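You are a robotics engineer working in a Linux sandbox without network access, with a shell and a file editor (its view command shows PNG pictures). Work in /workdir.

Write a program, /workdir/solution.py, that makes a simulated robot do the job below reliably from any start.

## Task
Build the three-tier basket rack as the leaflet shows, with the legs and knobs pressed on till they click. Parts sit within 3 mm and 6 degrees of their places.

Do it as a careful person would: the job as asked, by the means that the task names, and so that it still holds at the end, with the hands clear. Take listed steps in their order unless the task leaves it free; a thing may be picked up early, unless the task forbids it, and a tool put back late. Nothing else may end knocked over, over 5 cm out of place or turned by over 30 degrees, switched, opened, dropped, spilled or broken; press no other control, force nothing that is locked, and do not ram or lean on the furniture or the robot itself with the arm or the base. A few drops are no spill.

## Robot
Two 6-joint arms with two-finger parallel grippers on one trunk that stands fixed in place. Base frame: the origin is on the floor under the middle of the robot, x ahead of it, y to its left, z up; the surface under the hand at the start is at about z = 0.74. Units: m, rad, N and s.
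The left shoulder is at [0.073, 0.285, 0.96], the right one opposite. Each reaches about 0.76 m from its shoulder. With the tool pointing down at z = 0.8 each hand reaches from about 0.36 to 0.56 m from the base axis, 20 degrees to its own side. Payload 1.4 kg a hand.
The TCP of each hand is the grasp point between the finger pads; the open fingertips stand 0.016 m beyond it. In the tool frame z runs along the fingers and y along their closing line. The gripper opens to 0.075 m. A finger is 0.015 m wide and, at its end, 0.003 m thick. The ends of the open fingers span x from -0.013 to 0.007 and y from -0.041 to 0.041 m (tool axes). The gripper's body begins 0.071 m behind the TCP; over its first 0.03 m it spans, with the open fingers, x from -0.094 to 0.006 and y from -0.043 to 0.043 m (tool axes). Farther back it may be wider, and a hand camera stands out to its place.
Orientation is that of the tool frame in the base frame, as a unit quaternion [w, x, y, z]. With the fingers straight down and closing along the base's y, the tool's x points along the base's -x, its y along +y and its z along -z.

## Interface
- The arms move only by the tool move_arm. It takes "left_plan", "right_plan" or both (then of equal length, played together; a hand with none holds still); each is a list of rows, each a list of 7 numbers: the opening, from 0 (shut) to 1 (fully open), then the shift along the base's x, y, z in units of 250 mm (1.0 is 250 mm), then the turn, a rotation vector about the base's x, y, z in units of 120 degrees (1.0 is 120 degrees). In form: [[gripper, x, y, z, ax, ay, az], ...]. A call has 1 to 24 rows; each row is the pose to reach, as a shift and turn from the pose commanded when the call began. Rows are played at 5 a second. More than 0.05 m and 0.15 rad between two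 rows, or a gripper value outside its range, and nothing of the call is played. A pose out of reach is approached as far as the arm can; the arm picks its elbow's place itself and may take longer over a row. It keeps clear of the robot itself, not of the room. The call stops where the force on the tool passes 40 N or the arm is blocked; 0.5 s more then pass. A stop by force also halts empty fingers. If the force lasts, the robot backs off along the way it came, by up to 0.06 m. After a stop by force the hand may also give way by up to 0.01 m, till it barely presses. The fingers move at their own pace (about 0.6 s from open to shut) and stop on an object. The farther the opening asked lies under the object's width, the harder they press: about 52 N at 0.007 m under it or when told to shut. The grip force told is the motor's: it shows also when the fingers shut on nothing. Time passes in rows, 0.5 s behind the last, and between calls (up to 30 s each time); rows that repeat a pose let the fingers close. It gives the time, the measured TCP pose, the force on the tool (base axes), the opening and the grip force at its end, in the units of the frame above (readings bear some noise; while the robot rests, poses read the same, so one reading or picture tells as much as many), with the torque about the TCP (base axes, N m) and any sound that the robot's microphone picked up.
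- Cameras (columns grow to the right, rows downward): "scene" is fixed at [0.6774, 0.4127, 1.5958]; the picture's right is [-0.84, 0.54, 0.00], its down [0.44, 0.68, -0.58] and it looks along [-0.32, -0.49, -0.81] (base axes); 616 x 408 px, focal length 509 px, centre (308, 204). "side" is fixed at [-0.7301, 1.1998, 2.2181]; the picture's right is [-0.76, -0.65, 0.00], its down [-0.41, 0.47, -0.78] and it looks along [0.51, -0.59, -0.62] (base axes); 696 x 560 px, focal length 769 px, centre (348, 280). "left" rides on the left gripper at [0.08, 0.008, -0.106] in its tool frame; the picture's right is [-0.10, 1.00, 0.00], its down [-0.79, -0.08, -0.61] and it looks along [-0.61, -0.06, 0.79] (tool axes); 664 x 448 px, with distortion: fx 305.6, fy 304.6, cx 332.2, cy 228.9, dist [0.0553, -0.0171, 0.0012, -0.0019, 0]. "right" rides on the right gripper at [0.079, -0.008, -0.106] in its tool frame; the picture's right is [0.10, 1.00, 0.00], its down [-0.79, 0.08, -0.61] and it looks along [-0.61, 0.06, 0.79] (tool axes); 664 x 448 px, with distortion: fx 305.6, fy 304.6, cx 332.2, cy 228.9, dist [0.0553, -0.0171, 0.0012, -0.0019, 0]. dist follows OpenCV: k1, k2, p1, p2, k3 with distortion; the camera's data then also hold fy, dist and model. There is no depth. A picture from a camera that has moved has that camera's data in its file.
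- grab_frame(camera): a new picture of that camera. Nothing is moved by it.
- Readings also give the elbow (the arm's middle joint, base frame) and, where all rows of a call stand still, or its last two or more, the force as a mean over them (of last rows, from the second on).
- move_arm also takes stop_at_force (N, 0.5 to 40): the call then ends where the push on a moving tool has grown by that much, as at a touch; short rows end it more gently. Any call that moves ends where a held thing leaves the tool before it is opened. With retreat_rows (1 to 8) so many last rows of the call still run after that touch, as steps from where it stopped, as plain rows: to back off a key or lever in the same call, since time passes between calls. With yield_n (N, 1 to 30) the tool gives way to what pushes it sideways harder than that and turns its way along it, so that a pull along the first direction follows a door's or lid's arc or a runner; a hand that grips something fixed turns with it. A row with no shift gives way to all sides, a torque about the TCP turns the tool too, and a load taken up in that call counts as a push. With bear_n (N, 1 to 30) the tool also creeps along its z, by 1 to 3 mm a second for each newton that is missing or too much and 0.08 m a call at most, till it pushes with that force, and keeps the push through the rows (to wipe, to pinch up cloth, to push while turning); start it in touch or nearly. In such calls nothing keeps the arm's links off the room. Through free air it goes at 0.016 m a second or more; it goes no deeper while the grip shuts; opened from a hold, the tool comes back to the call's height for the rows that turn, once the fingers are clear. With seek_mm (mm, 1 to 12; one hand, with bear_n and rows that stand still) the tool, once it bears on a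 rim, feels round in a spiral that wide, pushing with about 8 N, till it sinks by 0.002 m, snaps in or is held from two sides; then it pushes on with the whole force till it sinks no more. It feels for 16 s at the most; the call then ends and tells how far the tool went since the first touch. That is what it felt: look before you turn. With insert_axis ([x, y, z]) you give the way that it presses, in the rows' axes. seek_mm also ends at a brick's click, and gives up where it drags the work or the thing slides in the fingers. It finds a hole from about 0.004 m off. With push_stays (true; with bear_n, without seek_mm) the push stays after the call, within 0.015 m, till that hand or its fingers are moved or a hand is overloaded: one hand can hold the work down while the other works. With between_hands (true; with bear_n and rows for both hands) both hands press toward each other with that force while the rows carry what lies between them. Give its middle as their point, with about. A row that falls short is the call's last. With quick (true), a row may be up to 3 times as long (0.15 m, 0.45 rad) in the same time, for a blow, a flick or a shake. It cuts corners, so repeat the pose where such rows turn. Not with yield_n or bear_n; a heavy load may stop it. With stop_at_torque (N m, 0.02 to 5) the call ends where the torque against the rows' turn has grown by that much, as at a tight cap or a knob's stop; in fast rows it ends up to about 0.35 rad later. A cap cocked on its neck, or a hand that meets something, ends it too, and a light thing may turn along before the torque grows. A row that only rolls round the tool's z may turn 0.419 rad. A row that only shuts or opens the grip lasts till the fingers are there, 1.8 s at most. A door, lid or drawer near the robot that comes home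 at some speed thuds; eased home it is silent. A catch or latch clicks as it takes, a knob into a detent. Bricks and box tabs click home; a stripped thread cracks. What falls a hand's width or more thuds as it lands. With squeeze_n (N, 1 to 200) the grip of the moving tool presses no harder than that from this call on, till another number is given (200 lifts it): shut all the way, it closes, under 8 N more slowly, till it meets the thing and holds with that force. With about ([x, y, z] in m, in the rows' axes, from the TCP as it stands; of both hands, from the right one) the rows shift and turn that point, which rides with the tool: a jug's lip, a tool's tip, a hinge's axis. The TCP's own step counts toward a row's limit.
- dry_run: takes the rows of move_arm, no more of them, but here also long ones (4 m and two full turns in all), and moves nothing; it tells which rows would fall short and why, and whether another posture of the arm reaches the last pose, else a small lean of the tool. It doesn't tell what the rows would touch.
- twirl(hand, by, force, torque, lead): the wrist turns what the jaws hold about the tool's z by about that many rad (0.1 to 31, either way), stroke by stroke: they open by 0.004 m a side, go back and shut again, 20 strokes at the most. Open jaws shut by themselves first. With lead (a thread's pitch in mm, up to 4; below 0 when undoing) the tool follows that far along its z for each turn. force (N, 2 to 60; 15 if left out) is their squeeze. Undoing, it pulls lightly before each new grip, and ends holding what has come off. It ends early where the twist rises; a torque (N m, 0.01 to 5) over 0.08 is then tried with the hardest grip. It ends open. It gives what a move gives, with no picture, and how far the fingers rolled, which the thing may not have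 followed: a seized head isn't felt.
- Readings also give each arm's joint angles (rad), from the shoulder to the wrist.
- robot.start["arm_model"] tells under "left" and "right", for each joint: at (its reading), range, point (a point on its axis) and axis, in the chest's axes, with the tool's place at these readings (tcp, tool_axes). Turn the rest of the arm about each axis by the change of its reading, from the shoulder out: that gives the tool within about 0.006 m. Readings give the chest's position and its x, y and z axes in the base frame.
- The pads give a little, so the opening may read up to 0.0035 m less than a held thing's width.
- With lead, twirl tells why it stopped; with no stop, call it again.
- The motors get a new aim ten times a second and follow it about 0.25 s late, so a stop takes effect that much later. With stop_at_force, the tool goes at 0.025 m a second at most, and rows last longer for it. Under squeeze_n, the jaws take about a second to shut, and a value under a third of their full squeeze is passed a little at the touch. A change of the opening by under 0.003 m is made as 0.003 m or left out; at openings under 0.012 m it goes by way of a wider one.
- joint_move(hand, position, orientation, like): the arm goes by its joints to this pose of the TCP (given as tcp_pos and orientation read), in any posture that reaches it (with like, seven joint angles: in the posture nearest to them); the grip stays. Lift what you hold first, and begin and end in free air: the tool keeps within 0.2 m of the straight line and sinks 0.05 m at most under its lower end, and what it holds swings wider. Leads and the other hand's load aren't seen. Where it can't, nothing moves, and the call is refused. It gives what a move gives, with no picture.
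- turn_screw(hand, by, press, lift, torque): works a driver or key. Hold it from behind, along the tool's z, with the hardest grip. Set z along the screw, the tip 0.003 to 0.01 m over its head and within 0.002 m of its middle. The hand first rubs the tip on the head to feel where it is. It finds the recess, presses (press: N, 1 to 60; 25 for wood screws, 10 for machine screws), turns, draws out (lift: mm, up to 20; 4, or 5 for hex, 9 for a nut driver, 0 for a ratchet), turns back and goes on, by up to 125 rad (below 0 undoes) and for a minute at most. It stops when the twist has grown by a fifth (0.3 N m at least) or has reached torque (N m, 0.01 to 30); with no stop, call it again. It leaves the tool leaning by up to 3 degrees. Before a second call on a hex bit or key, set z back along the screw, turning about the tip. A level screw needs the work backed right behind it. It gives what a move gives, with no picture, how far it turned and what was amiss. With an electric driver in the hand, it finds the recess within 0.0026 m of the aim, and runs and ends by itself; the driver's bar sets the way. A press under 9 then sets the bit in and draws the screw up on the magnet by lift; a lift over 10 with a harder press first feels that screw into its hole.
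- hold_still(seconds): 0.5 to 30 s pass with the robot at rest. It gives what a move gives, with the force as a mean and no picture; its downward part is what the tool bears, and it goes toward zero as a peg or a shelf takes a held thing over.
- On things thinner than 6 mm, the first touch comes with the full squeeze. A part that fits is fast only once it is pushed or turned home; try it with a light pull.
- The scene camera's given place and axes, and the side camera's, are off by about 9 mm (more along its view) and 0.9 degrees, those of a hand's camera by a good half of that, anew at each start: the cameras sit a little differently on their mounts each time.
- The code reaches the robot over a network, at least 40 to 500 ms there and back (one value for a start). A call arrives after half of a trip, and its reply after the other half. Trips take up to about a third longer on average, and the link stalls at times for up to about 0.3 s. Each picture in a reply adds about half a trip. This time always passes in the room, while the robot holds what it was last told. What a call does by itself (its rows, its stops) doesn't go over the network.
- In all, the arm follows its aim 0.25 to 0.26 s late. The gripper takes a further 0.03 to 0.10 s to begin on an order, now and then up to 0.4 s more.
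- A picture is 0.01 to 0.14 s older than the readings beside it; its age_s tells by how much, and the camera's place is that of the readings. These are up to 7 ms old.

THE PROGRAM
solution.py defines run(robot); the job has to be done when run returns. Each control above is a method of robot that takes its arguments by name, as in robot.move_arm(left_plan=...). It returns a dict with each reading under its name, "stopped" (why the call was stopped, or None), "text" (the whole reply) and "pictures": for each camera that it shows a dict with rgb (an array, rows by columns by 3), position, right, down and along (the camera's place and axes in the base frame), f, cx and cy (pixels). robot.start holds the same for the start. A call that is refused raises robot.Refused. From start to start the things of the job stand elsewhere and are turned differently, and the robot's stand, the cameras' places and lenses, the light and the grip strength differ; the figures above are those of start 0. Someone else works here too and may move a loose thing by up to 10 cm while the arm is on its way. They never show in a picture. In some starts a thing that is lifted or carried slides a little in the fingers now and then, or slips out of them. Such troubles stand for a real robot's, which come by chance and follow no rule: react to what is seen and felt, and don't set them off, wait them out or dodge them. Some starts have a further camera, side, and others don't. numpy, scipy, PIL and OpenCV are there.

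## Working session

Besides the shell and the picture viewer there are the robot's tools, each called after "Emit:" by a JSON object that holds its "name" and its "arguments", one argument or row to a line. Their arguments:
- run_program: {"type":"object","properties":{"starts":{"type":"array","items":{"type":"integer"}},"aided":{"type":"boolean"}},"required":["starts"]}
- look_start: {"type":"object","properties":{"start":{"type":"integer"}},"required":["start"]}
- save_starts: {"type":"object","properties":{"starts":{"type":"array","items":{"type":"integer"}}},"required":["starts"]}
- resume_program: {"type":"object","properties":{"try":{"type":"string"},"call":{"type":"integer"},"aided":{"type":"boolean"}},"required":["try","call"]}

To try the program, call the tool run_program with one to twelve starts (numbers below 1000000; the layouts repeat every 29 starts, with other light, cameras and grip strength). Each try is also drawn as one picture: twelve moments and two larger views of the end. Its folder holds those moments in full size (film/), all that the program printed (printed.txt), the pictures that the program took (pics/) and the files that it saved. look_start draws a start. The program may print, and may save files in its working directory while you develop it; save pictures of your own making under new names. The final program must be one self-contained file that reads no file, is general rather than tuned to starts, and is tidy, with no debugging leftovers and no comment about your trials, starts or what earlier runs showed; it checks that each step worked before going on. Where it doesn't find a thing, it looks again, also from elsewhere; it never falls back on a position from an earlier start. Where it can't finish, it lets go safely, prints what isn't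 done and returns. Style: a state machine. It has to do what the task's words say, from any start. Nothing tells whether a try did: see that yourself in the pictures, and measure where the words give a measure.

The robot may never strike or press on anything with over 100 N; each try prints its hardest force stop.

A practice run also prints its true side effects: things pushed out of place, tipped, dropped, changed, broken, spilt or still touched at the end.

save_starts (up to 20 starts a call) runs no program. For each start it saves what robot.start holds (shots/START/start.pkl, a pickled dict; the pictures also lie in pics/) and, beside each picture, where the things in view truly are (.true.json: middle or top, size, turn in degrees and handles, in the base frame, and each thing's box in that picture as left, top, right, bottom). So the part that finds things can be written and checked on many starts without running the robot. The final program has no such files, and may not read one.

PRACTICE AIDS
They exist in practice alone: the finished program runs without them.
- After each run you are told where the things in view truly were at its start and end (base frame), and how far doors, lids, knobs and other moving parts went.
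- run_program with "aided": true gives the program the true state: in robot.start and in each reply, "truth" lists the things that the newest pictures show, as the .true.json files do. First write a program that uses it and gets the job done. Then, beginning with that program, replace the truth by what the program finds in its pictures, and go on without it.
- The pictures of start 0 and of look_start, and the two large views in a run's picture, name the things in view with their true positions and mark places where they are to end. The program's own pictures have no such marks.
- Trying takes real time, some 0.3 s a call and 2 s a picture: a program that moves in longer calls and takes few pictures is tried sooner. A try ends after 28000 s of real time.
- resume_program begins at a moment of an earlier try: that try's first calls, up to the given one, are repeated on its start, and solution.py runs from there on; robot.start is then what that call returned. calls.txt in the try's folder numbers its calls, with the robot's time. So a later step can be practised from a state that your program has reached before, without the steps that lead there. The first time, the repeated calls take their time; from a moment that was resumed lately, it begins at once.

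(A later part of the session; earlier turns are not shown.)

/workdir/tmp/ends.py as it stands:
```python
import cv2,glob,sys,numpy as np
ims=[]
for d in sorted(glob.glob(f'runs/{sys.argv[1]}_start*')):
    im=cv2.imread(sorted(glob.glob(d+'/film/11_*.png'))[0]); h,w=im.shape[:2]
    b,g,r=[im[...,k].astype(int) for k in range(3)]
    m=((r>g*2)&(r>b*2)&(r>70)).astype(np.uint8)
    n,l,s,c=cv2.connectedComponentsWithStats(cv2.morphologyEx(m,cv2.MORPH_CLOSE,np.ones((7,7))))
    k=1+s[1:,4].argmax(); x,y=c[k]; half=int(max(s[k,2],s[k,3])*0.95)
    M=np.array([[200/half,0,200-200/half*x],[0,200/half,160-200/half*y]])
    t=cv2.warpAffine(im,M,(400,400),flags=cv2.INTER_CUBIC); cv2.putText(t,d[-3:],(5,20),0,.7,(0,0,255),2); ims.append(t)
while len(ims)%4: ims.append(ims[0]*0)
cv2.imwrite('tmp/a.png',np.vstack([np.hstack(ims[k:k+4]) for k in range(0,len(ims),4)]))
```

View /workdir/runs/040_start253/film.png

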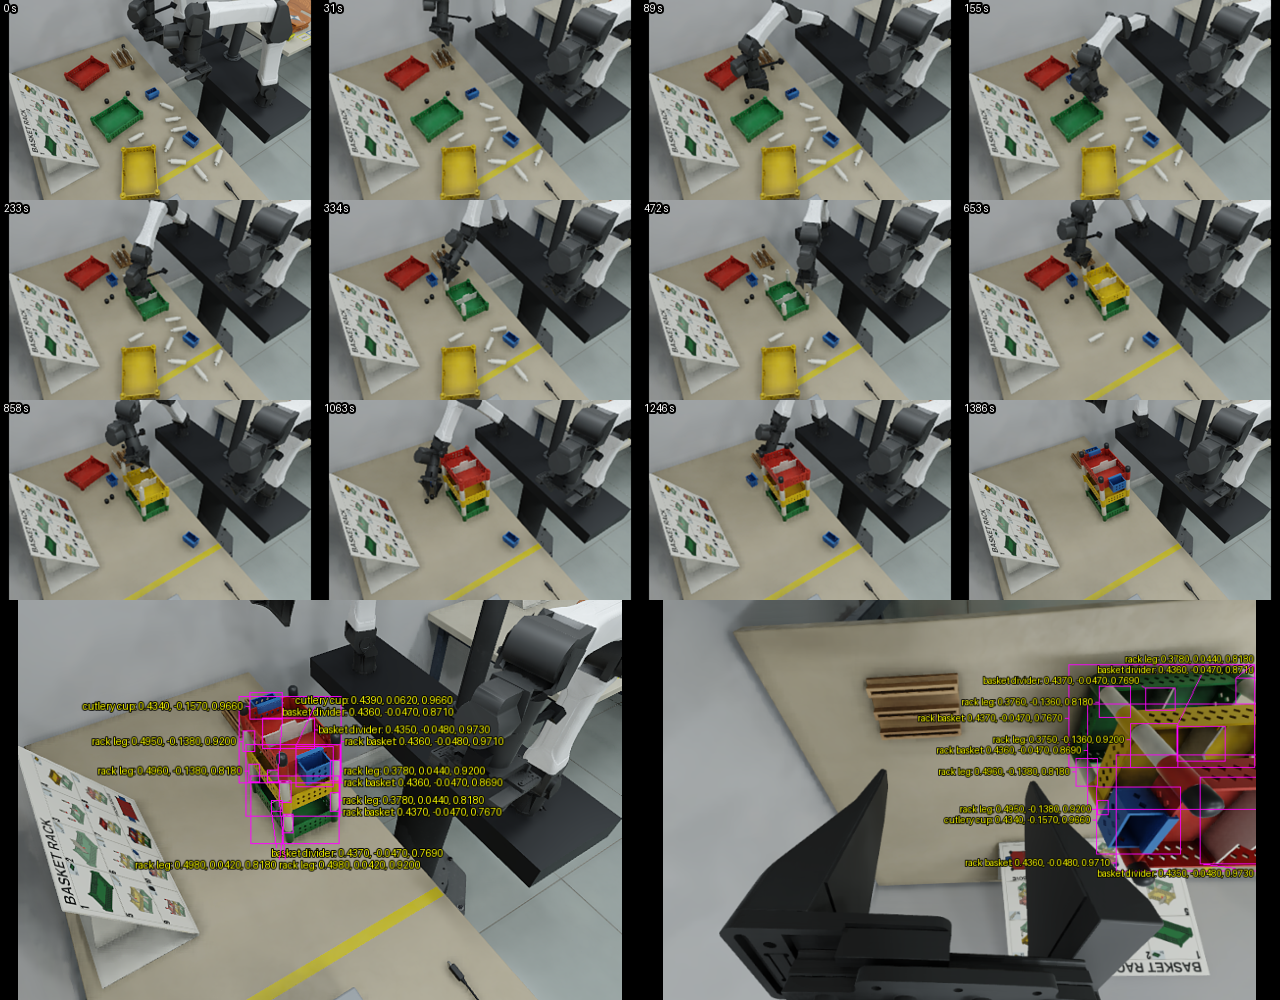

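Emit:
{"name": "run_program", "arguments": {
  "starts": [228,229,230,231,232,233,234,235,236,237,238,239],
  "aided": false
}}

```text
start 228: the program ran to its end; ended at 1501 s after 620 calls; force stops 0; side effects: none; picture: runs/041_start228/film.png
truly, at the start (base frame, m): rack basket middle [0.571, -0.061, 0.767], turned -88.0 degrees; basket divider middle [0.342, -0.333, 0.771], turned -95.0 degrees; rack basket middle [0.575, 0.245, 0.767], turned -90.0 degrees; basket divider middle [0.377, -0.336, 0.771], turned -95.0 degrees; rack basket middle [0.61, -0.374, 0.767], turned -86.0 degrees; basket divider middle [0.413, -0.34, 0.771], turned -95.0 degrees; cutlery cup middle [0.384, 0.112, 0.762], turned -22.0 degrees; cutlery cup middle [0.438, -0.038, 0.762], turned 175.0 degrees; rack leg middle [0.473, 0.142, 0.75], turned -50.0 degrees; rack leg middle [0.37, 0.196, 0.75], turned 110.0 degrees; rack leg middle [0.352, 0.341, 0.75], turned 147.0 degrees; rack leg middle [0.445, 0.255, 0.75], turned -97.0 degrees; rack leg middle [0.555, 0.398, 0.75], turned 170.0 degrees; rack leg middle [0.479, 0.079, 0.75], turned 49.0 degrees; rack leg middle [0.67, 0.089, 0.75], turned 9.0 degrees; rack leg middle [0.519, 0.1, 0.75], turned 71.0 degrees
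truly, at the end (base frame, m): rack basket middle [0.455, -0.058, 0.767], turned -90.0 degrees; basket divider middle [0.456, -0.058, 0.769], turned -180.0 degrees; rack basket middle [0.455, -0.058, 0.869], turned -90.0 degrees; basket divider middle [0.455, -0.059, 0.973], turned -180.0 degrees; rack basket middle [0.455, -0.059, 0.971], turned -90.0 degrees; basket divider middle [0.455, -0.058, 0.871], turned -180.0 degrees; cutlery cup middle [0.454, 0.05, 0.966], turned -180.0 degrees; cutlery cup middle [0.455, -0.168, 0.966], turned 0.0 degrees; rack leg middle [0.515, -0.148, 0.818], turned -105.0 degrees; rack leg middle [0.514, 0.032, 0.92], turned 149.0 degrees; rack leg middle [0.515, -0.148, 0.92], turned -68.0 degrees; rack leg middle [0.515, 0.032, 0.818], turned 121.0 degrees; rack leg middle [0.395, -0.148, 0.92], turned -61.0 degrees; rack leg middle [0.395, -0.148, 0.818], turned 118.0 degrees; rack leg middle [0.394, 0.032, 0.92], turned 130.0 degrees; rack leg middle [0.395, 0.032, 0.818], turned 161.0 degrees
there is no room to grip the leg that way
The rack is built.

start 229: the program ran to its end; ended at 1344 s after 624 calls; force stops 0; side effects: none; picture: runs/041_start229/film.png
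truly, at the start (base frame, m): rack basket middle [0.572, -0.112, 0.767], turned -168.0 degrees; basket divider middle [0.323, -0.413, 0.771], turned -62.0 degrees; rack basket middle [0.534, 0.239, 0.767], turned -141.0 degrees; basket divider middle [0.354, -0.396, 0.771], turned -62.0 degrees; rack basket middle [0.651, -0.425, 0.767], turned 34.0 degrees; basket divider middle [0.386, -0.379, 0.771], turned -62.0 degrees; cutlery cup middle [0.409, -0.059, 0.762], turned -92.0 degrees; cutlery cup middle [0.429, -0.249, 0.762], turned -164.0 degrees; rack leg middle [0.344, 0.24, 0.75], turned -120.0 degrees; rack leg middle [0.242, 0.356, 0.75], turned 124.0 degrees; rack leg middle [0.426, 0.049, 0.75], turned 30.0 degrees; rack leg middle [0.571, 0.043, 0.75], turned -178.0 degrees; rack leg middle [0.352, 0.383, 0.75], turned 17.0 degrees; rack leg middle [0.356, 0.158, 0.75], turned 179.0 degrees; rack leg middle [0.289, 0.011, 0.75], turned -173.0 degrees; rack leg middle [0.252, 0.263, 0.75], turned 130.0 degrees
truly, at the end (base frame, m): rack basket middle [0.448, -0.02, 0.767], turned -92.0 degrees; basket divider middle [0.447, -0.02, 0.769], turned -2.0 degrees; rack basket middle [0.447, -0.02, 0.869], turned 87.0 degrees; basket divider middle [0.448, -0.02, 0.973], turned -2.0 degrees; rack basket middle [0.448, -0.02, 0.971], turned 88.0 degrees; basket divider middle [0.448, -0.019, 0.871], turned -3.0 degrees; cutlery cup middle [0.442, -0.13, 0.966], turned -2.0 degrees; cutlery cup middle [0.451, 0.089, 0.966], turned 178.0 degrees; rack leg middle [0.384, -0.107, 0.818], turned 130.0 degrees; rack leg middle [0.383, -0.107, 0.92], turned -62.0 degrees; rack leg middle [0.392, 0.073, 0.818], turned -123.0 degrees; rack leg middle [0.504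, -0.112, 0.818], turned -168.0 degrees; rack leg middle [0.391, 0.073, 0.92], turned 47.0 degrees; rack leg middle [0.503, -0.112, 0.92], turned -159.0 degrees; rack leg middle [0.512, 0.068, 0.818], turned -51.0 degrees; rack leg middle [0.511, 0.067, 0.92], turned -51.0 degrees
there is no room to grip the leg that way
the leg has slid in the fingers
the leg lies the other way round in the fingers
the leg can't be made out where it was
the knob can't be made out where it was
The rack is built.

start 230: the program ran to its end; ended at 1455 s after 631 calls; force stops 0; side effects: none; picture: runs/041_start230/film.png
truly, at the start (base frame, m): rack basket middle [0.638, -0.081, 0.767], turned -6.0 degrees; basket divider middle [0.408, -0.248, 0.771], turned -101.0 degrees; rack basket middle [0.699, 0.272, 0.767], turned 91.0 degrees; basket divider middle [0.444, -0.255, 0.771], turned -101.0 degrees; rack basket middle [0.634, -0.265, 0.767], turned -10.0 degrees; basket divider middle [0.479, -0.262, 0.771], turned -101.0 degrees; cutlery cup middle [0.579, 0.17, 0.762], turned -80.0 degrees; cutlery cup middle [0.466, -0.07, 0.762], turned -80.0 degrees; rack leg middle [0.497, 0.315, 0.75], turned -16.0 degrees; rack leg middle [0.416, 0.465, 0.75], turned -108.0 degrees; rack leg middle [0.494, 0.177, 0.75], turned -166.0 degrees; rack leg middle [0.346, 0.307, 0.75], turned -26.0 degrees; rack leg middle [0.414, 0.204, 0.75], turned 90.0 degrees; rack leg middle [0.68, 0.109, 0.75], turned -23.0 degrees; rack leg middle [0.35, 0.203, 0.75], turned -104.0 degrees; rack leg middle [0.457, -0.003, 0.75], turned -168.0 degrees
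truly, at the end (base frame, m): rack basket middle [0.43, 0.004, 0.767], turned -89.0 degrees; basket divider middle [0.43, 0.003, 0.769], turned -179.0 degrees; rack basket middle [0.43, 0.003, 0.869], turned 91.0 degrees; basket divider middle [0.43, 0.003, 0.871], turned -179.0 degrees; rack basket middle [0.429, 0.002, 0.971], turned 91.0 degrees; basket divider middle [0.429, 0.002, 0.973], turned -179.0 degrees; cutlery cup middle [0.427, 0.112, 0.966], turned -179.0 degrees; cutlery cup middle [0.433, -0.107, 0.966], turned 1.0 degrees; rack leg middle [0.372, -0.088, 0.92], turned -178.0 degrees; rack leg middle [0.368, 0.092, 0.818], turned 141.0 degrees; rack leg middle [0.492, -0.086, 0.92], turned -69.0 degrees; rack leg middle [0.372, -0.088, 0.818], turned 121.0 degrees; rack leg middle [0.492, -0.085, 0.818], turned 143.0 degrees; rack leg middle [0.368, 0.092, 0.92], turned 152.0 degrees; rack leg middle [0.488, 0.094, 0.92], turned 130.0 degrees; rack leg middle [0.488, 0.095, 0.818], turned 164.0 degrees
the knob can't be made out where it was
there is no room to grip the leg that way
the leg in the fingers can't be made out
the leg has slid in the fingers
The rack is built.

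start 231: the program ran to its end; ended at 1270 s after 611 calls; force stops 0; side effects: none; picture: runs/041_start231/film.png
truly, at the start (base frame, m): rack basket middle [0.51, -0.15, 0.767], turned -90.0 degrees; basket divider middle [0.39, -0.434, 0.771], turned -100.0 degrees; rack basket middle [0.615, 0.07, 0.767], turned -95.0 degrees; basket divider middle [0.426, -0.44, 0.771], turned -100.0 degrees; rack basket middle [0.66, -0.519, 0.767], turned 154.0 degrees; basket divider middle [0.461, -0.447, 0.771], turned -100.0 degrees; cutlery cup middle [0.383, -0.081, 0.762], turned -121.0 degrees; cutlery cup middle [0.649, -0.125, 0.762], turned 159.0 degrees; rack leg middle [0.43, 0.259, 0.75], turned 146.0 degrees; rack leg middle [0.348, 0.024, 0.75], turned -39.0 degrees; rack leg middle [0.324, 0.204, 0.75], turned -170.0 degrees; rack leg middle [0.481, -0.011, 0.75], turned -8.0 degrees; rack leg middle [0.446, 0.18, 0.75], turned -146.0 degrees; rack leg middle [0.604, 0.246, 0.75], turned -47.0 degrees; rack leg middle [0.429, 0.117, 0.75], turned -170.0 degrees; rack leg middle [0.367, -0.207, 0.75], turned 82.0 degrees
truly, at the end (base frame, m): rack basket middle [0.421, -0.016, 0.767], turned -91.0 degrees; basket divider middle [0.421, -0.016, 0.769], turned -1.0 degrees; rack basket middle [0.421, -0.017, 0.869], turned -91.0 degrees; basket divider middle [0.421, -0.017, 0.871], turned -1.0 degrees; rack basket middle [0.421, -0.017, 0.971], turned -91.0 degrees; basket divider middle [0.422, -0.017, 0.973], turned -1.0 degrees; cutlery cup middle [0.423, 0.092, 0.966], turned 179.0 degrees; cutlery cup middle [0.419, -0.127, 0.966], turned -1.0 degrees; rack leg middle [0.479, -0.108, 0.92], turned -64.0 degrees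; rack leg middle [0.359, -0.105, 0.818], turned 143.0 degrees; rack leg middle [0.479, -0.107, 0.818], turned 110.0 degrees; rack leg middle [0.483, 0.073, 0.818], turned 112.0 degrees; rack leg middle [0.483, 0.072, 0.92], turned -51.0 degrees; rack leg middle [0.359, -0.106, 0.92], turned -150.0 degrees; rack leg middle [0.363, 0.075, 0.818], turned 82.0 degrees; rack leg middle [0.363, 0.074, 0.92], turned -132.0 degrees
the cup can't be made out where it was
the leg has slid in the fingers
The rack is built.

start 232: the program ran to its end; ended at 1320 s after 605 calls; force stops 0; side effects: none; picture: runs/041_start232/film.png
truly, at the start (base frame, m): rack basket middle [0.55, -0.167, 0.767], turned 7.0 degrees; basket divider middle [0.323, -0.541, 0.771], turned -81.0 degrees; rack basket middle [0.544, 0.158, 0.767], turned 138.0 degrees; basket divider middle [0.359, -0.535, 0.771], turned -81.0 degrees; rack basket middle [0.544, -0.395, 0.767], turned -102.0 degrees; basket divider middle [0.394, -0.529, 0.771], turned -81.0 degrees; cutlery cup middle [0.329, -0.378, 0.762], turned -55.0 degrees; cutlery cup middle [0.369, -0.158, 0.762], turned 148.0 degrees; rack leg middle [0.445, -0.022, 0.75], turned -89.0 degrees; rack leg middle [0.261, -0.298, 0.75], turned -14.0 degrees; rack leg middle [0.378, 0.271, 0.75], turned 55.0 degrees; rack leg middle [0.35, -0.067, 0.75], turned 8.0 degrees; rack leg middle [0.304, 0.129, 0.75], turned 77.0 degrees; rack leg middle [0.314, 0.219, 0.75], turned 88.0 degrees; rack leg middle [0.376, -0.005, 0.75], turned -12.0 degrees; rack leg middle [0.273, -0.105, 0.75], turned 82.0 degrees
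truly, at the end (base frame, m): rack basket middle [0.427, -0.018, 0.767], turned 78.0 degrees; basket divider middle [0.428, -0.018, 0.769], turned -12.0 degrees; rack basket middle [0.427, -0.018, 0.869], turned 78.0 degrees; basket divider middle [0.428, -0.018, 0.871], turned -12.0 degrees; rack basket middle [0.427, -0.019, 0.971], turned -102.0 degrees; basket divider middle [0.426, -0.019, 0.973], turned -12.0 degrees; cutlery cup middle [0.404, -0.126, 0.966], turned -12.0 degrees; cutlery cup middle [0.449, 0.088, 0.966], turned 168.0 degrees; rack leg middle [0.504, 0.058, 0.818], turned 138.0 degrees; rack leg middle [0.386, 0.082, 0.92], turned -123.0 degrees; rack leg middle [0.35, -0.094, 0.92], turned 160.0 degrees; rack leg middle [0.504, 0.058, 0.92], turned 69.0 degrees; rack leg middle [0.35, -0.094, 0.818], turned 128.0 degrees; rack leg middle [0.467, -0.118, 0.818], turned 140.0 degrees; rack leg middle [0.467, -0.119, 0.92], turned -135.0 degrees; rack leg middle [0.387, 0.083, 0.818], turned -129.0 degrees
the fingers didn't get the leg
the leg has slid in the fingers
the fingers didn't get the leg
the fingers didn't get the leg
The rack is built.

start 233: the program ran to its end; ended at 1211 s after 562 calls; force stops 0; side effects: none; picture: runs/041_start233/film.png
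truly, at the start (base frame, m): rack basket middle [0.507, -0.19, 0.767], turned -91.0 degrees; basket divider middle [0.368, -0.484, 0.771], turned -101.0 degrees; rack basket middle [0.638, 0.072, 0.767], turned 96.0 degrees; basket divider middle [0.403, -0.491, 0.771], turned -101.0 degrees; rack basket middle [0.682, -0.557, 0.767], turned -145.0 degrees; basket divider middle [0.439, -0.498, 0.771], turned -101.0 degrees; cutlery cup middle [0.545, -0.378, 0.762], turned -41.0 degrees; cutlery cup middle [0.632, -0.229, 0.762], turned 122.0 degrees; rack leg middle [0.468, 0.213, 0.75], turned -174.0 degrees; rack leg middle [0.643, 0.234, 0.75], turned -107.0 degrees; rack leg middle [0.346, 0.088, 0.75], turned -129.0 degrees; rack leg middle [0.315, -0.049, 0.75], turned 97.0 degrees; rack leg middle [0.382, -0.106, 0.75], turned -166.0 degrees; rack leg middle [0.624, -0.088, 0.75], turned -116.0 degrees; rack leg middle [0.401, 0.017, 0.75], turned -13.0 degrees; rack leg middle [0.475, 0.111, 0.75], turned -29.0 degrees
truly, at the end (base frame, m): rack basket middle [0.455, -0.046, 0.767], turned -90.0 degrees; basket divider middle [0.454, -0.046, 0.769], turned 0.0 degrees; rack basket middle [0.455, -0.046, 0.869], turned 90.0 degrees; basket divider middle [0.454, -0.046, 0.871], turned 0.0 degrees; rack basket middle [0.455, -0.047, 0.971], turned -90.0 degrees; basket divider middle [0.456, -0.046, 0.973], turned 0.0 degrees; cutlery cup middle [0.455, -0.156, 0.966], turned 0.0 degrees; cutlery cup middle [0.455, 0.063, 0.966], turned 180.0 degrees; rack leg middle [0.395, -0.136, 0.92], turned 119.0 degrees; rack leg middle [0.515, 0.044, 0.92], turned -64.0 degrees; rack leg middle [0.515, 0.044, 0.818], turned 148.0 degrees; rack leg middle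 [0.395, 0.044, 0.818], turned -131.0 degrees; rack leg middle [0.395, 0.044, 0.92], turned -97.0 degrees; rack leg middle [0.515, -0.136, 0.92], turned -171.0 degrees; rack leg middle [0.395, -0.136, 0.818], turned 119.0 degrees; rack leg middle [0.515, -0.136, 0.818], turned 111.0 degrees
the basket can't be made out where it was
there is no room to grip the leg that way
there is no room to grip the knob that way
The rack is built.

start 234: the program ran to its end; ended at 1173 s after 550 calls; force stops 0; side effects: none; picture: runs/041_start234/film.png
truly, at the start (base frame, m): rack basket middle [0.457, -0.136, 0.767], turned 88.0 degrees; basket divider middle [0.345, -0.47, 0.771], turned -82.0 degrees; rack basket middle [0.512, 0.221, 0.767], turned 94.0 degrees; basket divider middle [0.381, -0.464, 0.771], turned -82.0 degrees; rack basket middle [0.643, -0.442, 0.767], turned 49.0 degrees; basket divider middle [0.417, -0.459, 0.771], turned -82.0 degrees; cutlery cup middle [0.463, 0.047, 0.762], turned 32.0 degrees; cutlery cup middle [0.316, -0.223, 0.762], turned 80.0 degrees; rack leg middle [0.291, 0.3, 0.75], turned -146.0 degrees; rack leg middle [0.325, 0.192, 0.75], turned 83.0 degrees; rack leg middle [0.324, -0.042, 0.75], turned -29.0 degrees; rack leg middle [0.342, 0.094, 0.75], turned 143.0 degrees; rack leg middle [0.442, 0.391, 0.75], turned 96.0 degrees; rack leg middle [0.253, 0.183, 0.75], turned -140.0 degrees; rack leg middle [0.326, -0.118, 0.75], turned 150.0 degrees; rack leg middle [0.638, -0.135, 0.75], turned 3.0 degrees
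truly, at the end (base frame, m): rack basket middle [0.467, -0.053, 0.767], turned 90.0 degrees; basket divider middle [0.467, -0.053, 0.769], turned 0.0 degrees; rack basket middle [0.467, -0.054, 0.869], turned 90.0 degrees; basket divider middle [0.466, -0.054, 0.871], turned 0.0 degrees; rack basket middle [0.467, -0.054, 0.971], turned 90.0 degrees; basket divider middle [0.467, -0.054, 0.973], turned 0.0 degrees; cutlery cup middle [0.466, 0.055, 0.966], turned -180.0 degrees; cutlery cup middle [0.466, -0.164, 0.966], turned 0.0 degrees; rack leg middle [0.527, -0.143, 0.92], turned -71.0 degrees; rack leg middle [0.527, -0.143, 0.818], turned 135.0 degrees; rack leg middle [0.406, 0.036, 0.92], turned 51.0 degrees; rack leg middle [0.407, 0.037, 0.818], turned -149.0 degrees; rack leg middle [0.527, 0.037, 0.818], turned 149.0 degrees; rack leg middle [0.407, -0.144, 0.92], turned 121.0 degrees; rack leg middle [0.526, 0.037, 0.92], turned 157.0 degrees; rack leg middle [0.407, -0.143, 0.818], turned 173.0 degrees
the leg has slid in the fingers
The rack is built.

start 235: the program ran to its end; ended at 1317 s after 566 calls; force stops 0; side effects: none; picture: runs/041_start235/film.png
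truly, at the start (base frame, m): rack basket middle [0.439, -0.182, 0.767], turned 77.0 degrees; basket divider middle [0.342, -0.5, 0.771], turned -88.0 degrees; rack basket middle [0.546, 0.152, 0.767], turned -136.0 degrees; basket divider middle [0.378, -0.499, 0.771], turned -88.0 degrees; rack basket middle [0.557, -0.438, 0.767], turned -71.0 degrees; basket divider middle [0.414, -0.497, 0.771], turned -88.0 degrees; cutlery cup middle [0.302, 0.206, 0.762], turned 22.0 degrees; cutlery cup middle [0.295, -0.302, 0.762], turned 146.0 degrees; rack leg middle [0.25, -0.085, 0.75], turned -91.0 degrees; rack leg middle [0.642, -0.139, 0.75], turned -128.0 degrees; rack leg middle [0.238, -0.165, 0.75], turned -166.0 degrees; rack leg middle [0.311, -0.166, 0.75], turned 73.0 degrees; rack leg middle [0.345, 0.072, 0.75], turned 12.0 degrees; rack leg middle [0.353, -0.002, 0.75], turned 159.0 degrees; rack leg middle [0.376, 0.153, 0.75], turned -104.0 degrees; rack leg middle [0.312, -0.091, 0.75], turned 7.0 degrees
truly, at the end (base frame, m): rack basket middle [0.465, -0.085, 0.767], turned 80.0 degrees; basket divider middle [0.464, -0.086, 0.769], turned -10.0 degrees; rack basket middle [0.465, -0.086, 0.869], turned -100.0 degrees; basket divider middle [0.465, -0.086, 0.871], turned -10.0 degrees; rack basket middle [0.465, -0.086, 0.971], turned -100.0 degrees; basket divider middle [0.465, -0.086, 0.973], turned -10.0 degrees; cutlery cup middle [0.446, -0.194, 0.966], turned -10.0 degrees; cutlery cup middle [0.483, 0.022, 0.966], turned 170.0 degrees; rack leg middle [0.39, -0.164, 0.92], turned 18.0 degrees; rack leg middle [0.39, -0.163, 0.818], turned 140.0 degrees; rack leg middle [0.421, 0.014, 0.92], turned 128.0 degrees; rack leg middle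 [0.422, 0.014, 0.818], turned -136.0 degrees; rack leg middle [0.54, -0.008, 0.92], turned 150.0 degrees; rack leg middle [0.508, -0.185, 0.92], turned -170.0 degrees; rack leg middle [0.54, -0.008, 0.818], turned 149.0 degrees; rack leg middle [0.508, -0.185, 0.818], turned 101.0 degrees
the right hand can't make out the leg
there is no room to grip the basket that way
The rack is built.

start 236: the program ran to its end; ended at 1278 s after 566 calls; force stops 0; side effects: none; picture: runs/041_start236/film.png
truly, at the start (base frame, m): rack basket middle [0.46, -0.1, 0.767], turned -90.0 degrees; basket divider middle [0.283, -0.438, 0.771], turned -77.0 degrees; rack basket middle [0.573, 0.165, 0.767], turned -72.0 degrees; basket divider middle [0.318, -0.43, 0.771], turned -77.0 degrees; rack basket middle [0.663, -0.413, 0.767], turned 54.0 degrees; basket divider middle [0.354, -0.422, 0.771], turned -77.0 degrees; cutlery cup middle [0.274, -0.048, 0.762], turned -44.0 degrees; cutlery cup middle [0.422, 0.048, 0.762], turned -91.0 degrees; rack leg middle [0.452, 0.322, 0.75], turned 142.0 degrees; rack leg middle [0.368, 0.026, 0.75], turned -102.0 degrees; rack leg middle [0.401, 0.23, 0.75], turned 162.0 degrees; rack leg middle [0.43, 0.132, 0.75], turned 75.0 degrees; rack leg middle [0.329, 0.049, 0.75], turned 64.0 degrees; rack leg middle [0.322, 0.116, 0.75], turned 27.0 degrees; rack leg middle [0.345, -0.123, 0.75], turned -101.0 degrees; rack leg middle [0.263, 0.201, 0.75], turned 28.0 degrees
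truly, at the end (base frame, m): rack basket middle [0.47, -0.077, 0.767], turned -88.0 degrees; basket divider middle [0.47, -0.077, 0.973], turned 2.0 degrees; rack basket middle [0.469, -0.077, 0.869], turned -88.0 degrees; basket divider middle [0.469, -0.077, 0.871], turned 2.0 degrees; rack basket middle [0.469, -0.077, 0.971], turned 92.0 degrees; basket divider middle [0.471, -0.077, 0.769], turned 2.0 degrees; cutlery cup middle [0.465, 0.032, 0.966], turned -178.0 degrees; cutlery cup middle [0.473, -0.186, 0.966], turned 2.0 degrees; rack leg middle [0.533, -0.164, 0.92], turned -45.0 degrees; rack leg middle [0.413, -0.169, 0.92], turned 115.0 degrees; rack leg middle [0.407, 0.011, 0.818], turned 133.0 degrees; rack leg middle [0.526, 0.016, 0.92], turned 151.0 degrees; rack leg middle [0.413, -0.169, 0.818], turned 136.0 degrees; rack leg middle [0.533, -0.164, 0.818], turned 134.0 degrees; rack leg middle [0.406, 0.011, 0.92], turned 28.0 degrees; rack leg middle [0.527, 0.016, 0.818], turned 151.0 degrees
The rack is built.

start 237: the program ran to its end; ended at 1452 s after 687 calls; force stops 0; side effects: none; picture: runs/041_start237/film.png
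truly, at the start (base frame, m): rack basket middle [0.518, -0.16, 0.767], turned -87.0 degrees; basket divider middle [0.361, -0.437, 0.771], turned -82.0 degrees; rack basket middle [0.611, 0.179, 0.767], turned -92.0 degrees; basket divider middle [0.397, -0.432, 0.771], turned -82.0 degrees; rack basket middle [0.612, -0.483, 0.767], turned 175.0 degrees; basket divider middle [0.432, -0.427, 0.771], turned -82.0 degrees; cutlery cup middle [0.385, -0.251, 0.762], turned -43.0 degrees; cutlery cup middle [0.669, -0.212, 0.762], turned -135.0 degrees; rack leg middle [0.43, 0.146, 0.75], turned 172.0 degrees; rack leg middle [0.41, -0.005, 0.75], turned -160.0 degrees; rack leg middle [0.346, -0.159, 0.75], turned 44.0 degrees; rack leg middle [0.459, 0.253, 0.75], turned 128.0 degrees; rack leg middle [0.353, 0.203, 0.75], turned -6.0 degrees; rack leg middle [0.657, -0.061, 0.75], turned 10.0 degrees; rack leg middle [0.365, 0.309, 0.75], turned -16.0 degrees; rack leg middle [0.465, 0.072, 0.75], turned -17.0 degrees
truly, at the end (base frame, m): rack basket middle [0.42, 0.023, 0.767], turned -89.0 degrees; basket divider middle [0.42, 0.023, 0.769], turned 1.0 degrees; rack basket middle [0.42, 0.023, 0.869], turned -89.0 degrees; basket divider middle [0.42, 0.023, 0.871], turned 1.0 degrees; rack basket middle [0.42, 0.023, 0.971], turned -89.0 degrees; basket divider middle [0.419, 0.023, 0.973], turned 1.0 degrees; cutlery cup middle [0.422, -0.087, 0.966], turned 1.0 degrees; cutlery cup middle [0.419, 0.132, 0.966], turned -179.0 degrees; rack leg middle [0.481, -0.066, 0.818], turned 106.0 degrees; rack leg middle [0.361, -0.068, 0.92], turned 15.0 degrees; rack leg middle [0.481, -0.066, 0.92], turned -101.0 degrees; rack leg middle [0.358, 0.112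, 0.818], turned -37.0 degrees; rack leg middle [0.361, -0.068, 0.818], turned 130.0 degrees; rack leg middle [0.358, 0.112, 0.92], turned -98.0 degrees; rack leg middle [0.478, 0.114, 0.818], turned 152.0 degrees; rack leg middle [0.478, 0.114, 0.92], turned -118.0 degrees
there is no room to grip the knob that way
there is no room to grip the leg that way
there is no room to grip the leg that way
The rack is built.

start 238: the program ran to its end; ended at 1277 s after 545 calls; force stops 0; side effects: none; picture: runs/041_start238/film.png
truly, at the start (base frame, m): rack basket middle [0.51, -0.2, 0.767], turned -90.0 degrees; basket divider middle [0.328, -0.517, 0.771], turned -92.0 degrees; rack basket middle [0.607, 0.028, 0.767], turned -96.0 degrees; basket divider middle [0.364, -0.519, 0.771], turned -92.0 degrees; rack basket middle [0.514, -0.548, 0.767], turned 91.0 degrees; basket divider middle [0.4, -0.52, 0.771], turned -92.0 degrees; cutlery cup middle [0.495, 0.186, 0.762], turned 81.0 degrees; cutlery cup middle [0.65, -0.398, 0.762], turned -34.0 degrees; rack leg middle [0.309, -0.099, 0.75], turned 82.0 degrees; rack leg middle [0.459, -0.038, 0.75], turned 33.0 degrees; rack leg middle [0.419, 0.134, 0.75], turned -59.0 degrees; rack leg middle [0.378, 0.053, 0.75], turned -176.0 degrees; rack leg middle [0.549, 0.191, 0.75], turned -90.0 degrees; rack leg middle [0.362, 0.217, 0.75], turned -78.0 degrees; rack leg middle [0.385, -0.046, 0.75], turned 7.0 degrees; rack leg middle [0.383, -0.282, 0.75], turned -53.0 degrees
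truly, at the end (base frame, m): rack basket middle [0.434, -0.061, 0.767], turned -90.0 degrees; basket divider middle [0.435, -0.061, 0.769], turned 0.0 degrees; rack basket middle [0.434, -0.061, 0.869], turned -90.0 degrees; basket divider middle [0.434, -0.061, 0.871], turned 0.0 degrees; rack basket middle [0.434, -0.061, 0.971], turned 90.0 degrees; basket divider middle [0.434, -0.061, 0.973], turned 0.0 degrees; cutlery cup middle [0.433, 0.048, 0.966], turned -180.0 degrees; cutlery cup middle [0.435, -0.171, 0.966], turned 0.0 degrees; rack leg middle [0.494, 0.029, 0.92], turned -51.0 degrees; rack leg middle [0.495, -0.151, 0.818], turned -147.0 degrees; rack leg middle [0.374, -0.151, 0.92], turned 117.0 degrees; rack leg middle [0.494, -0.151, 0.92], turned 143.0 degrees; rack leg middle [0.374, 0.029, 0.92], turned 130.0 degrees; rack leg middle [0.494, 0.029, 0.818], turned 152.0 degrees; rack leg middle [0.375, -0.151, 0.818], turned 144.0 degrees; rack leg middle [0.374, 0.029, 0.818], turned -144.0 degrees
the leg can't be made out where it was
the leg has slid in the fingers
The rack is built.

start 239: the program ran to its end; ended at 1368 s after 567 calls; force stops 0; side effects: none; picture: runs/041_start239/film.png
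truly, at the start (base frame, m): rack basket middle [0.495, -0.077, 0.767], turned -92.0 degrees; basket divider middle [0.275, -0.368, 0.771], turned -97.0 degrees; rack basket middle [0.635, 0.245, 0.767], turned -18.0 degrees; basket divider middle [0.311, -0.373, 0.771], turned -97.0 degrees; rack basket middle [0.576, -0.34, 0.767], turned -68.0 degrees; basket divider middle [0.347, -0.377, 0.771], turned -97.0 degrees; cutlery cup middle [0.495, 0.074, 0.762], turned -172.0 degrees; cutlery cup middle [0.347, -0.114, 0.762], turned -106.0 degrees; rack leg middle [0.268, 0.226, 0.75], turned 138.0 degrees; rack leg middle [0.312, 0.325, 0.75], turned 6.0 degrees; rack leg middle [0.323, 0.104, 0.75], turned 103.0 degrees; rack leg middle [0.609, 0.001, 0.75], turned 12.0 degrees; rack leg middle [0.276, 0.038, 0.75], turned -87.0 degrees; rack leg middle [0.437, 0.163, 0.75], turned 87.0 degrees; rack leg middle [0.34, 0.216, 0.75], turned 70.0 degrees; rack leg middle [0.438, 0.336, 0.75], turned 69.0 degrees
truly, at the end (base frame, m): rack basket middle [0.462, -0.081, 0.767], turned -89.0 degrees; basket divider middle [0.462, -0.08, 0.973], turned 2.0 degrees; rack basket middle [0.462, -0.081, 0.869], turned -89.0 degrees; basket divider middle [0.461, -0.082, 0.769], turned 1.0 degrees; rack basket middle [0.462, -0.08, 0.971], turned -89.0 degrees; basket divider middle [0.462, -0.081, 0.871], turned 1.0 degrees; cutlery cup middle [0.465, -0.19, 0.966], turned 1.0 degrees; cutlery cup middle [0.457, 0.029, 0.966], turned -179.0 degrees; rack leg middle [0.524, -0.169, 0.92], turned 102.0 degrees; rack leg middle [0.404, -0.172, 0.818], turned 128.0 degrees; rack leg middle [0.404, -0.172, 0.92], turned 109.0 degrees; rack leg middle [0.4, 0.008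, 0.818], turned -172.0 degrees; rack leg middle [0.519, 0.011, 0.92], turned 147.0 degrees; rack leg middle [0.523, -0.17, 0.818], turned 132.0 degrees; rack leg middle [0.52, 0.01, 0.818], turned 151.0 degrees; rack leg middle [0.4, 0.008, 0.92], turned 42.0 degrees
The rack is built.
```

```bash
cd /workdir && python3 tmp/ends.py 041 && cmp solution.py runs/041_start228/solution.py && echo same && python3 lint.py 120; grep -n -E "open\(|truth|np\.load|pickle|imwrite|\.save\(" solution.py | head; for d in runs/040_* runs/041_*; do echo "$d: $(grep -c 'slid' $d/printed.txt) slid, $(grep -c "didn't get" $d/printed.txt) missed, $(grep -c -i -E 'drop|fell|lost|slipped|left the' $d/printed.txt) dropped, $(grep -c -i click $d/printed.txt) click"; done; cat runs/040_*/printed.txt runs/041_*/printed.txt | sort | uniq -c | sort -rn
```

```text
same
lines 3238 long Counter()
unused run
undefined []
runs/040_start244: 0 slid, 0 missed, 0 dropped, 0 click
runs/040_start245: 0 slid, 0 missed, 0 dropped, 0 click
runs/040_start246: 0 slid, 0 missed, 0 dropped, 0 click
runs/040_start247: 0 slid, 0 missed, 0 dropped, 0 click
runs/040_start248: 1 slid, 0 missed, 0 dropped, 0 click
runs/040_start249: 1 slid, 0 missed, 0 dropped, 0 click
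runs/040_start250: 1 slid, 0 missed, 0 dropped, 1 click
runs/040_start251: 1 slid, 0 missed, 0 dropped, 0 click
runs/040_start252: 0 slid, 0 missed, 0 dropped, 0 click
runs/040_start253: 1 slid, 1 missed, 0 dropped, 0 click
runs/040_start254: 0 slid, 0 missed, 0 dropped, 0 click
runs/040_start256: 0 slid, 0 missed, 0 dropped, 0 click
runs/041_start228: 0 slid, 0 missed, 0 dropped, 0 click
runs/041_start229: 1 slid, 0 missed, 0 dropped, 0 click
runs/041_start230: 1 slid, 0 missed, 0 dropped, 0 click
runs/041_start231: 1 slid, 0 missed, 0 dropped, 0 click
runs/041_start232: 1 slid, 3 missed, 0 dropped, 0 click
runs/041_start233: 0 slid, 0 missed, 0 dropped, 0 click
runs/041_start234: 1 slid, 0 missed, 0 dropped, 0 click
runs/041_start235: 0 slid, 0 missed, 0 dropped, 0 click
runs/041_start236: 0 slid, 0 missed, 0 dropped, 0 click
runs/041_start237: 0 slid, 0 missed, 0 dropped, 0 click
runs/041_start238: 1 slid, 0 missed, 0 dropped, 0 click
runs/041_start239: 0 slid, 0 missed, 0 dropped, 0 click
     24 The rack is built.
     13 there is no room to grip the leg that way
     10 the leg has slid in the fingers
      5 the knob can't be made out where it was
      4 there is no room to grip the knob that way
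      4 the cup can't be made out where it was
      3 the leg can't be made out where it was
      3 the fingers didn't get the leg
      2 there is no room to grip the cup that way
      2 there is no room to grip the basket that way
      2 the leg in the fingers can't be made out
      1 there is no way to bring a red basket to its place
      1 the right hand can't make out the leg
      1 the leg lies the other way round in the fingers
      1 the knob has slid in the fingers
      1 the knob doesn't click
      1 the fingers didn't get the knob
      1 the basket can't be made out where it was
```

View /workdir/tmp/a.png

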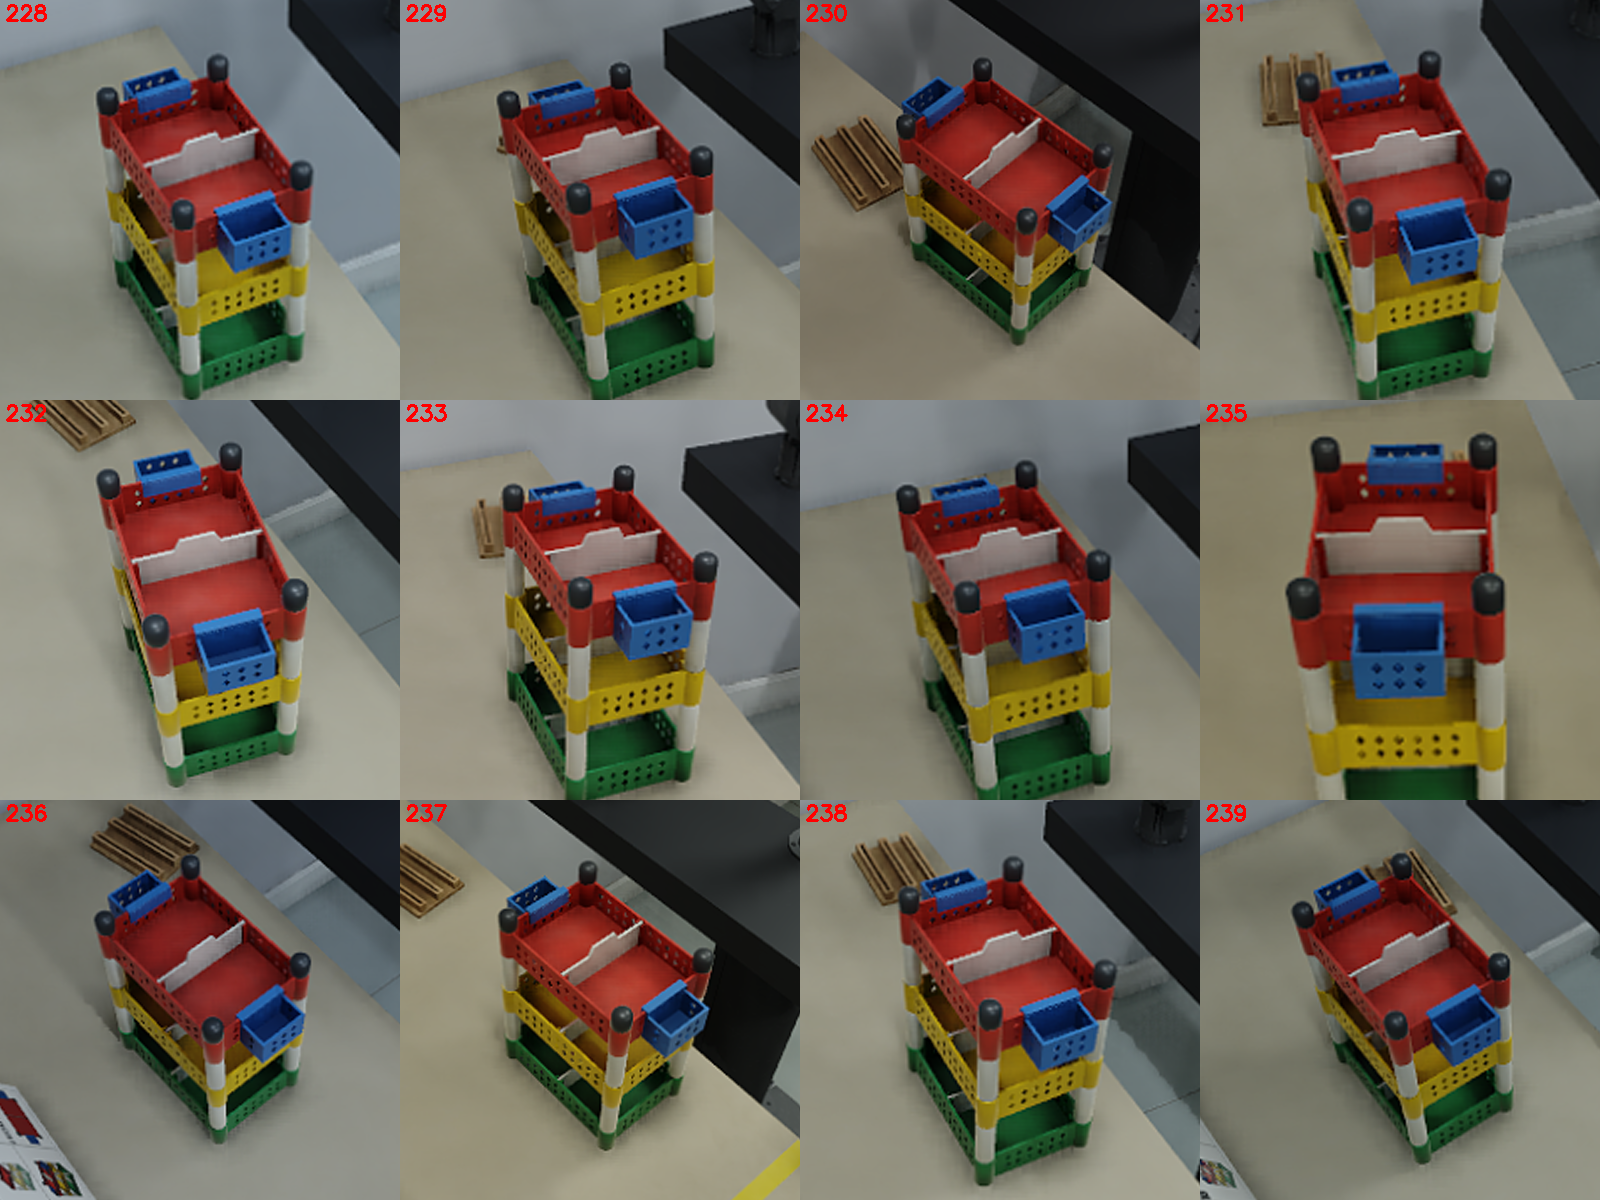

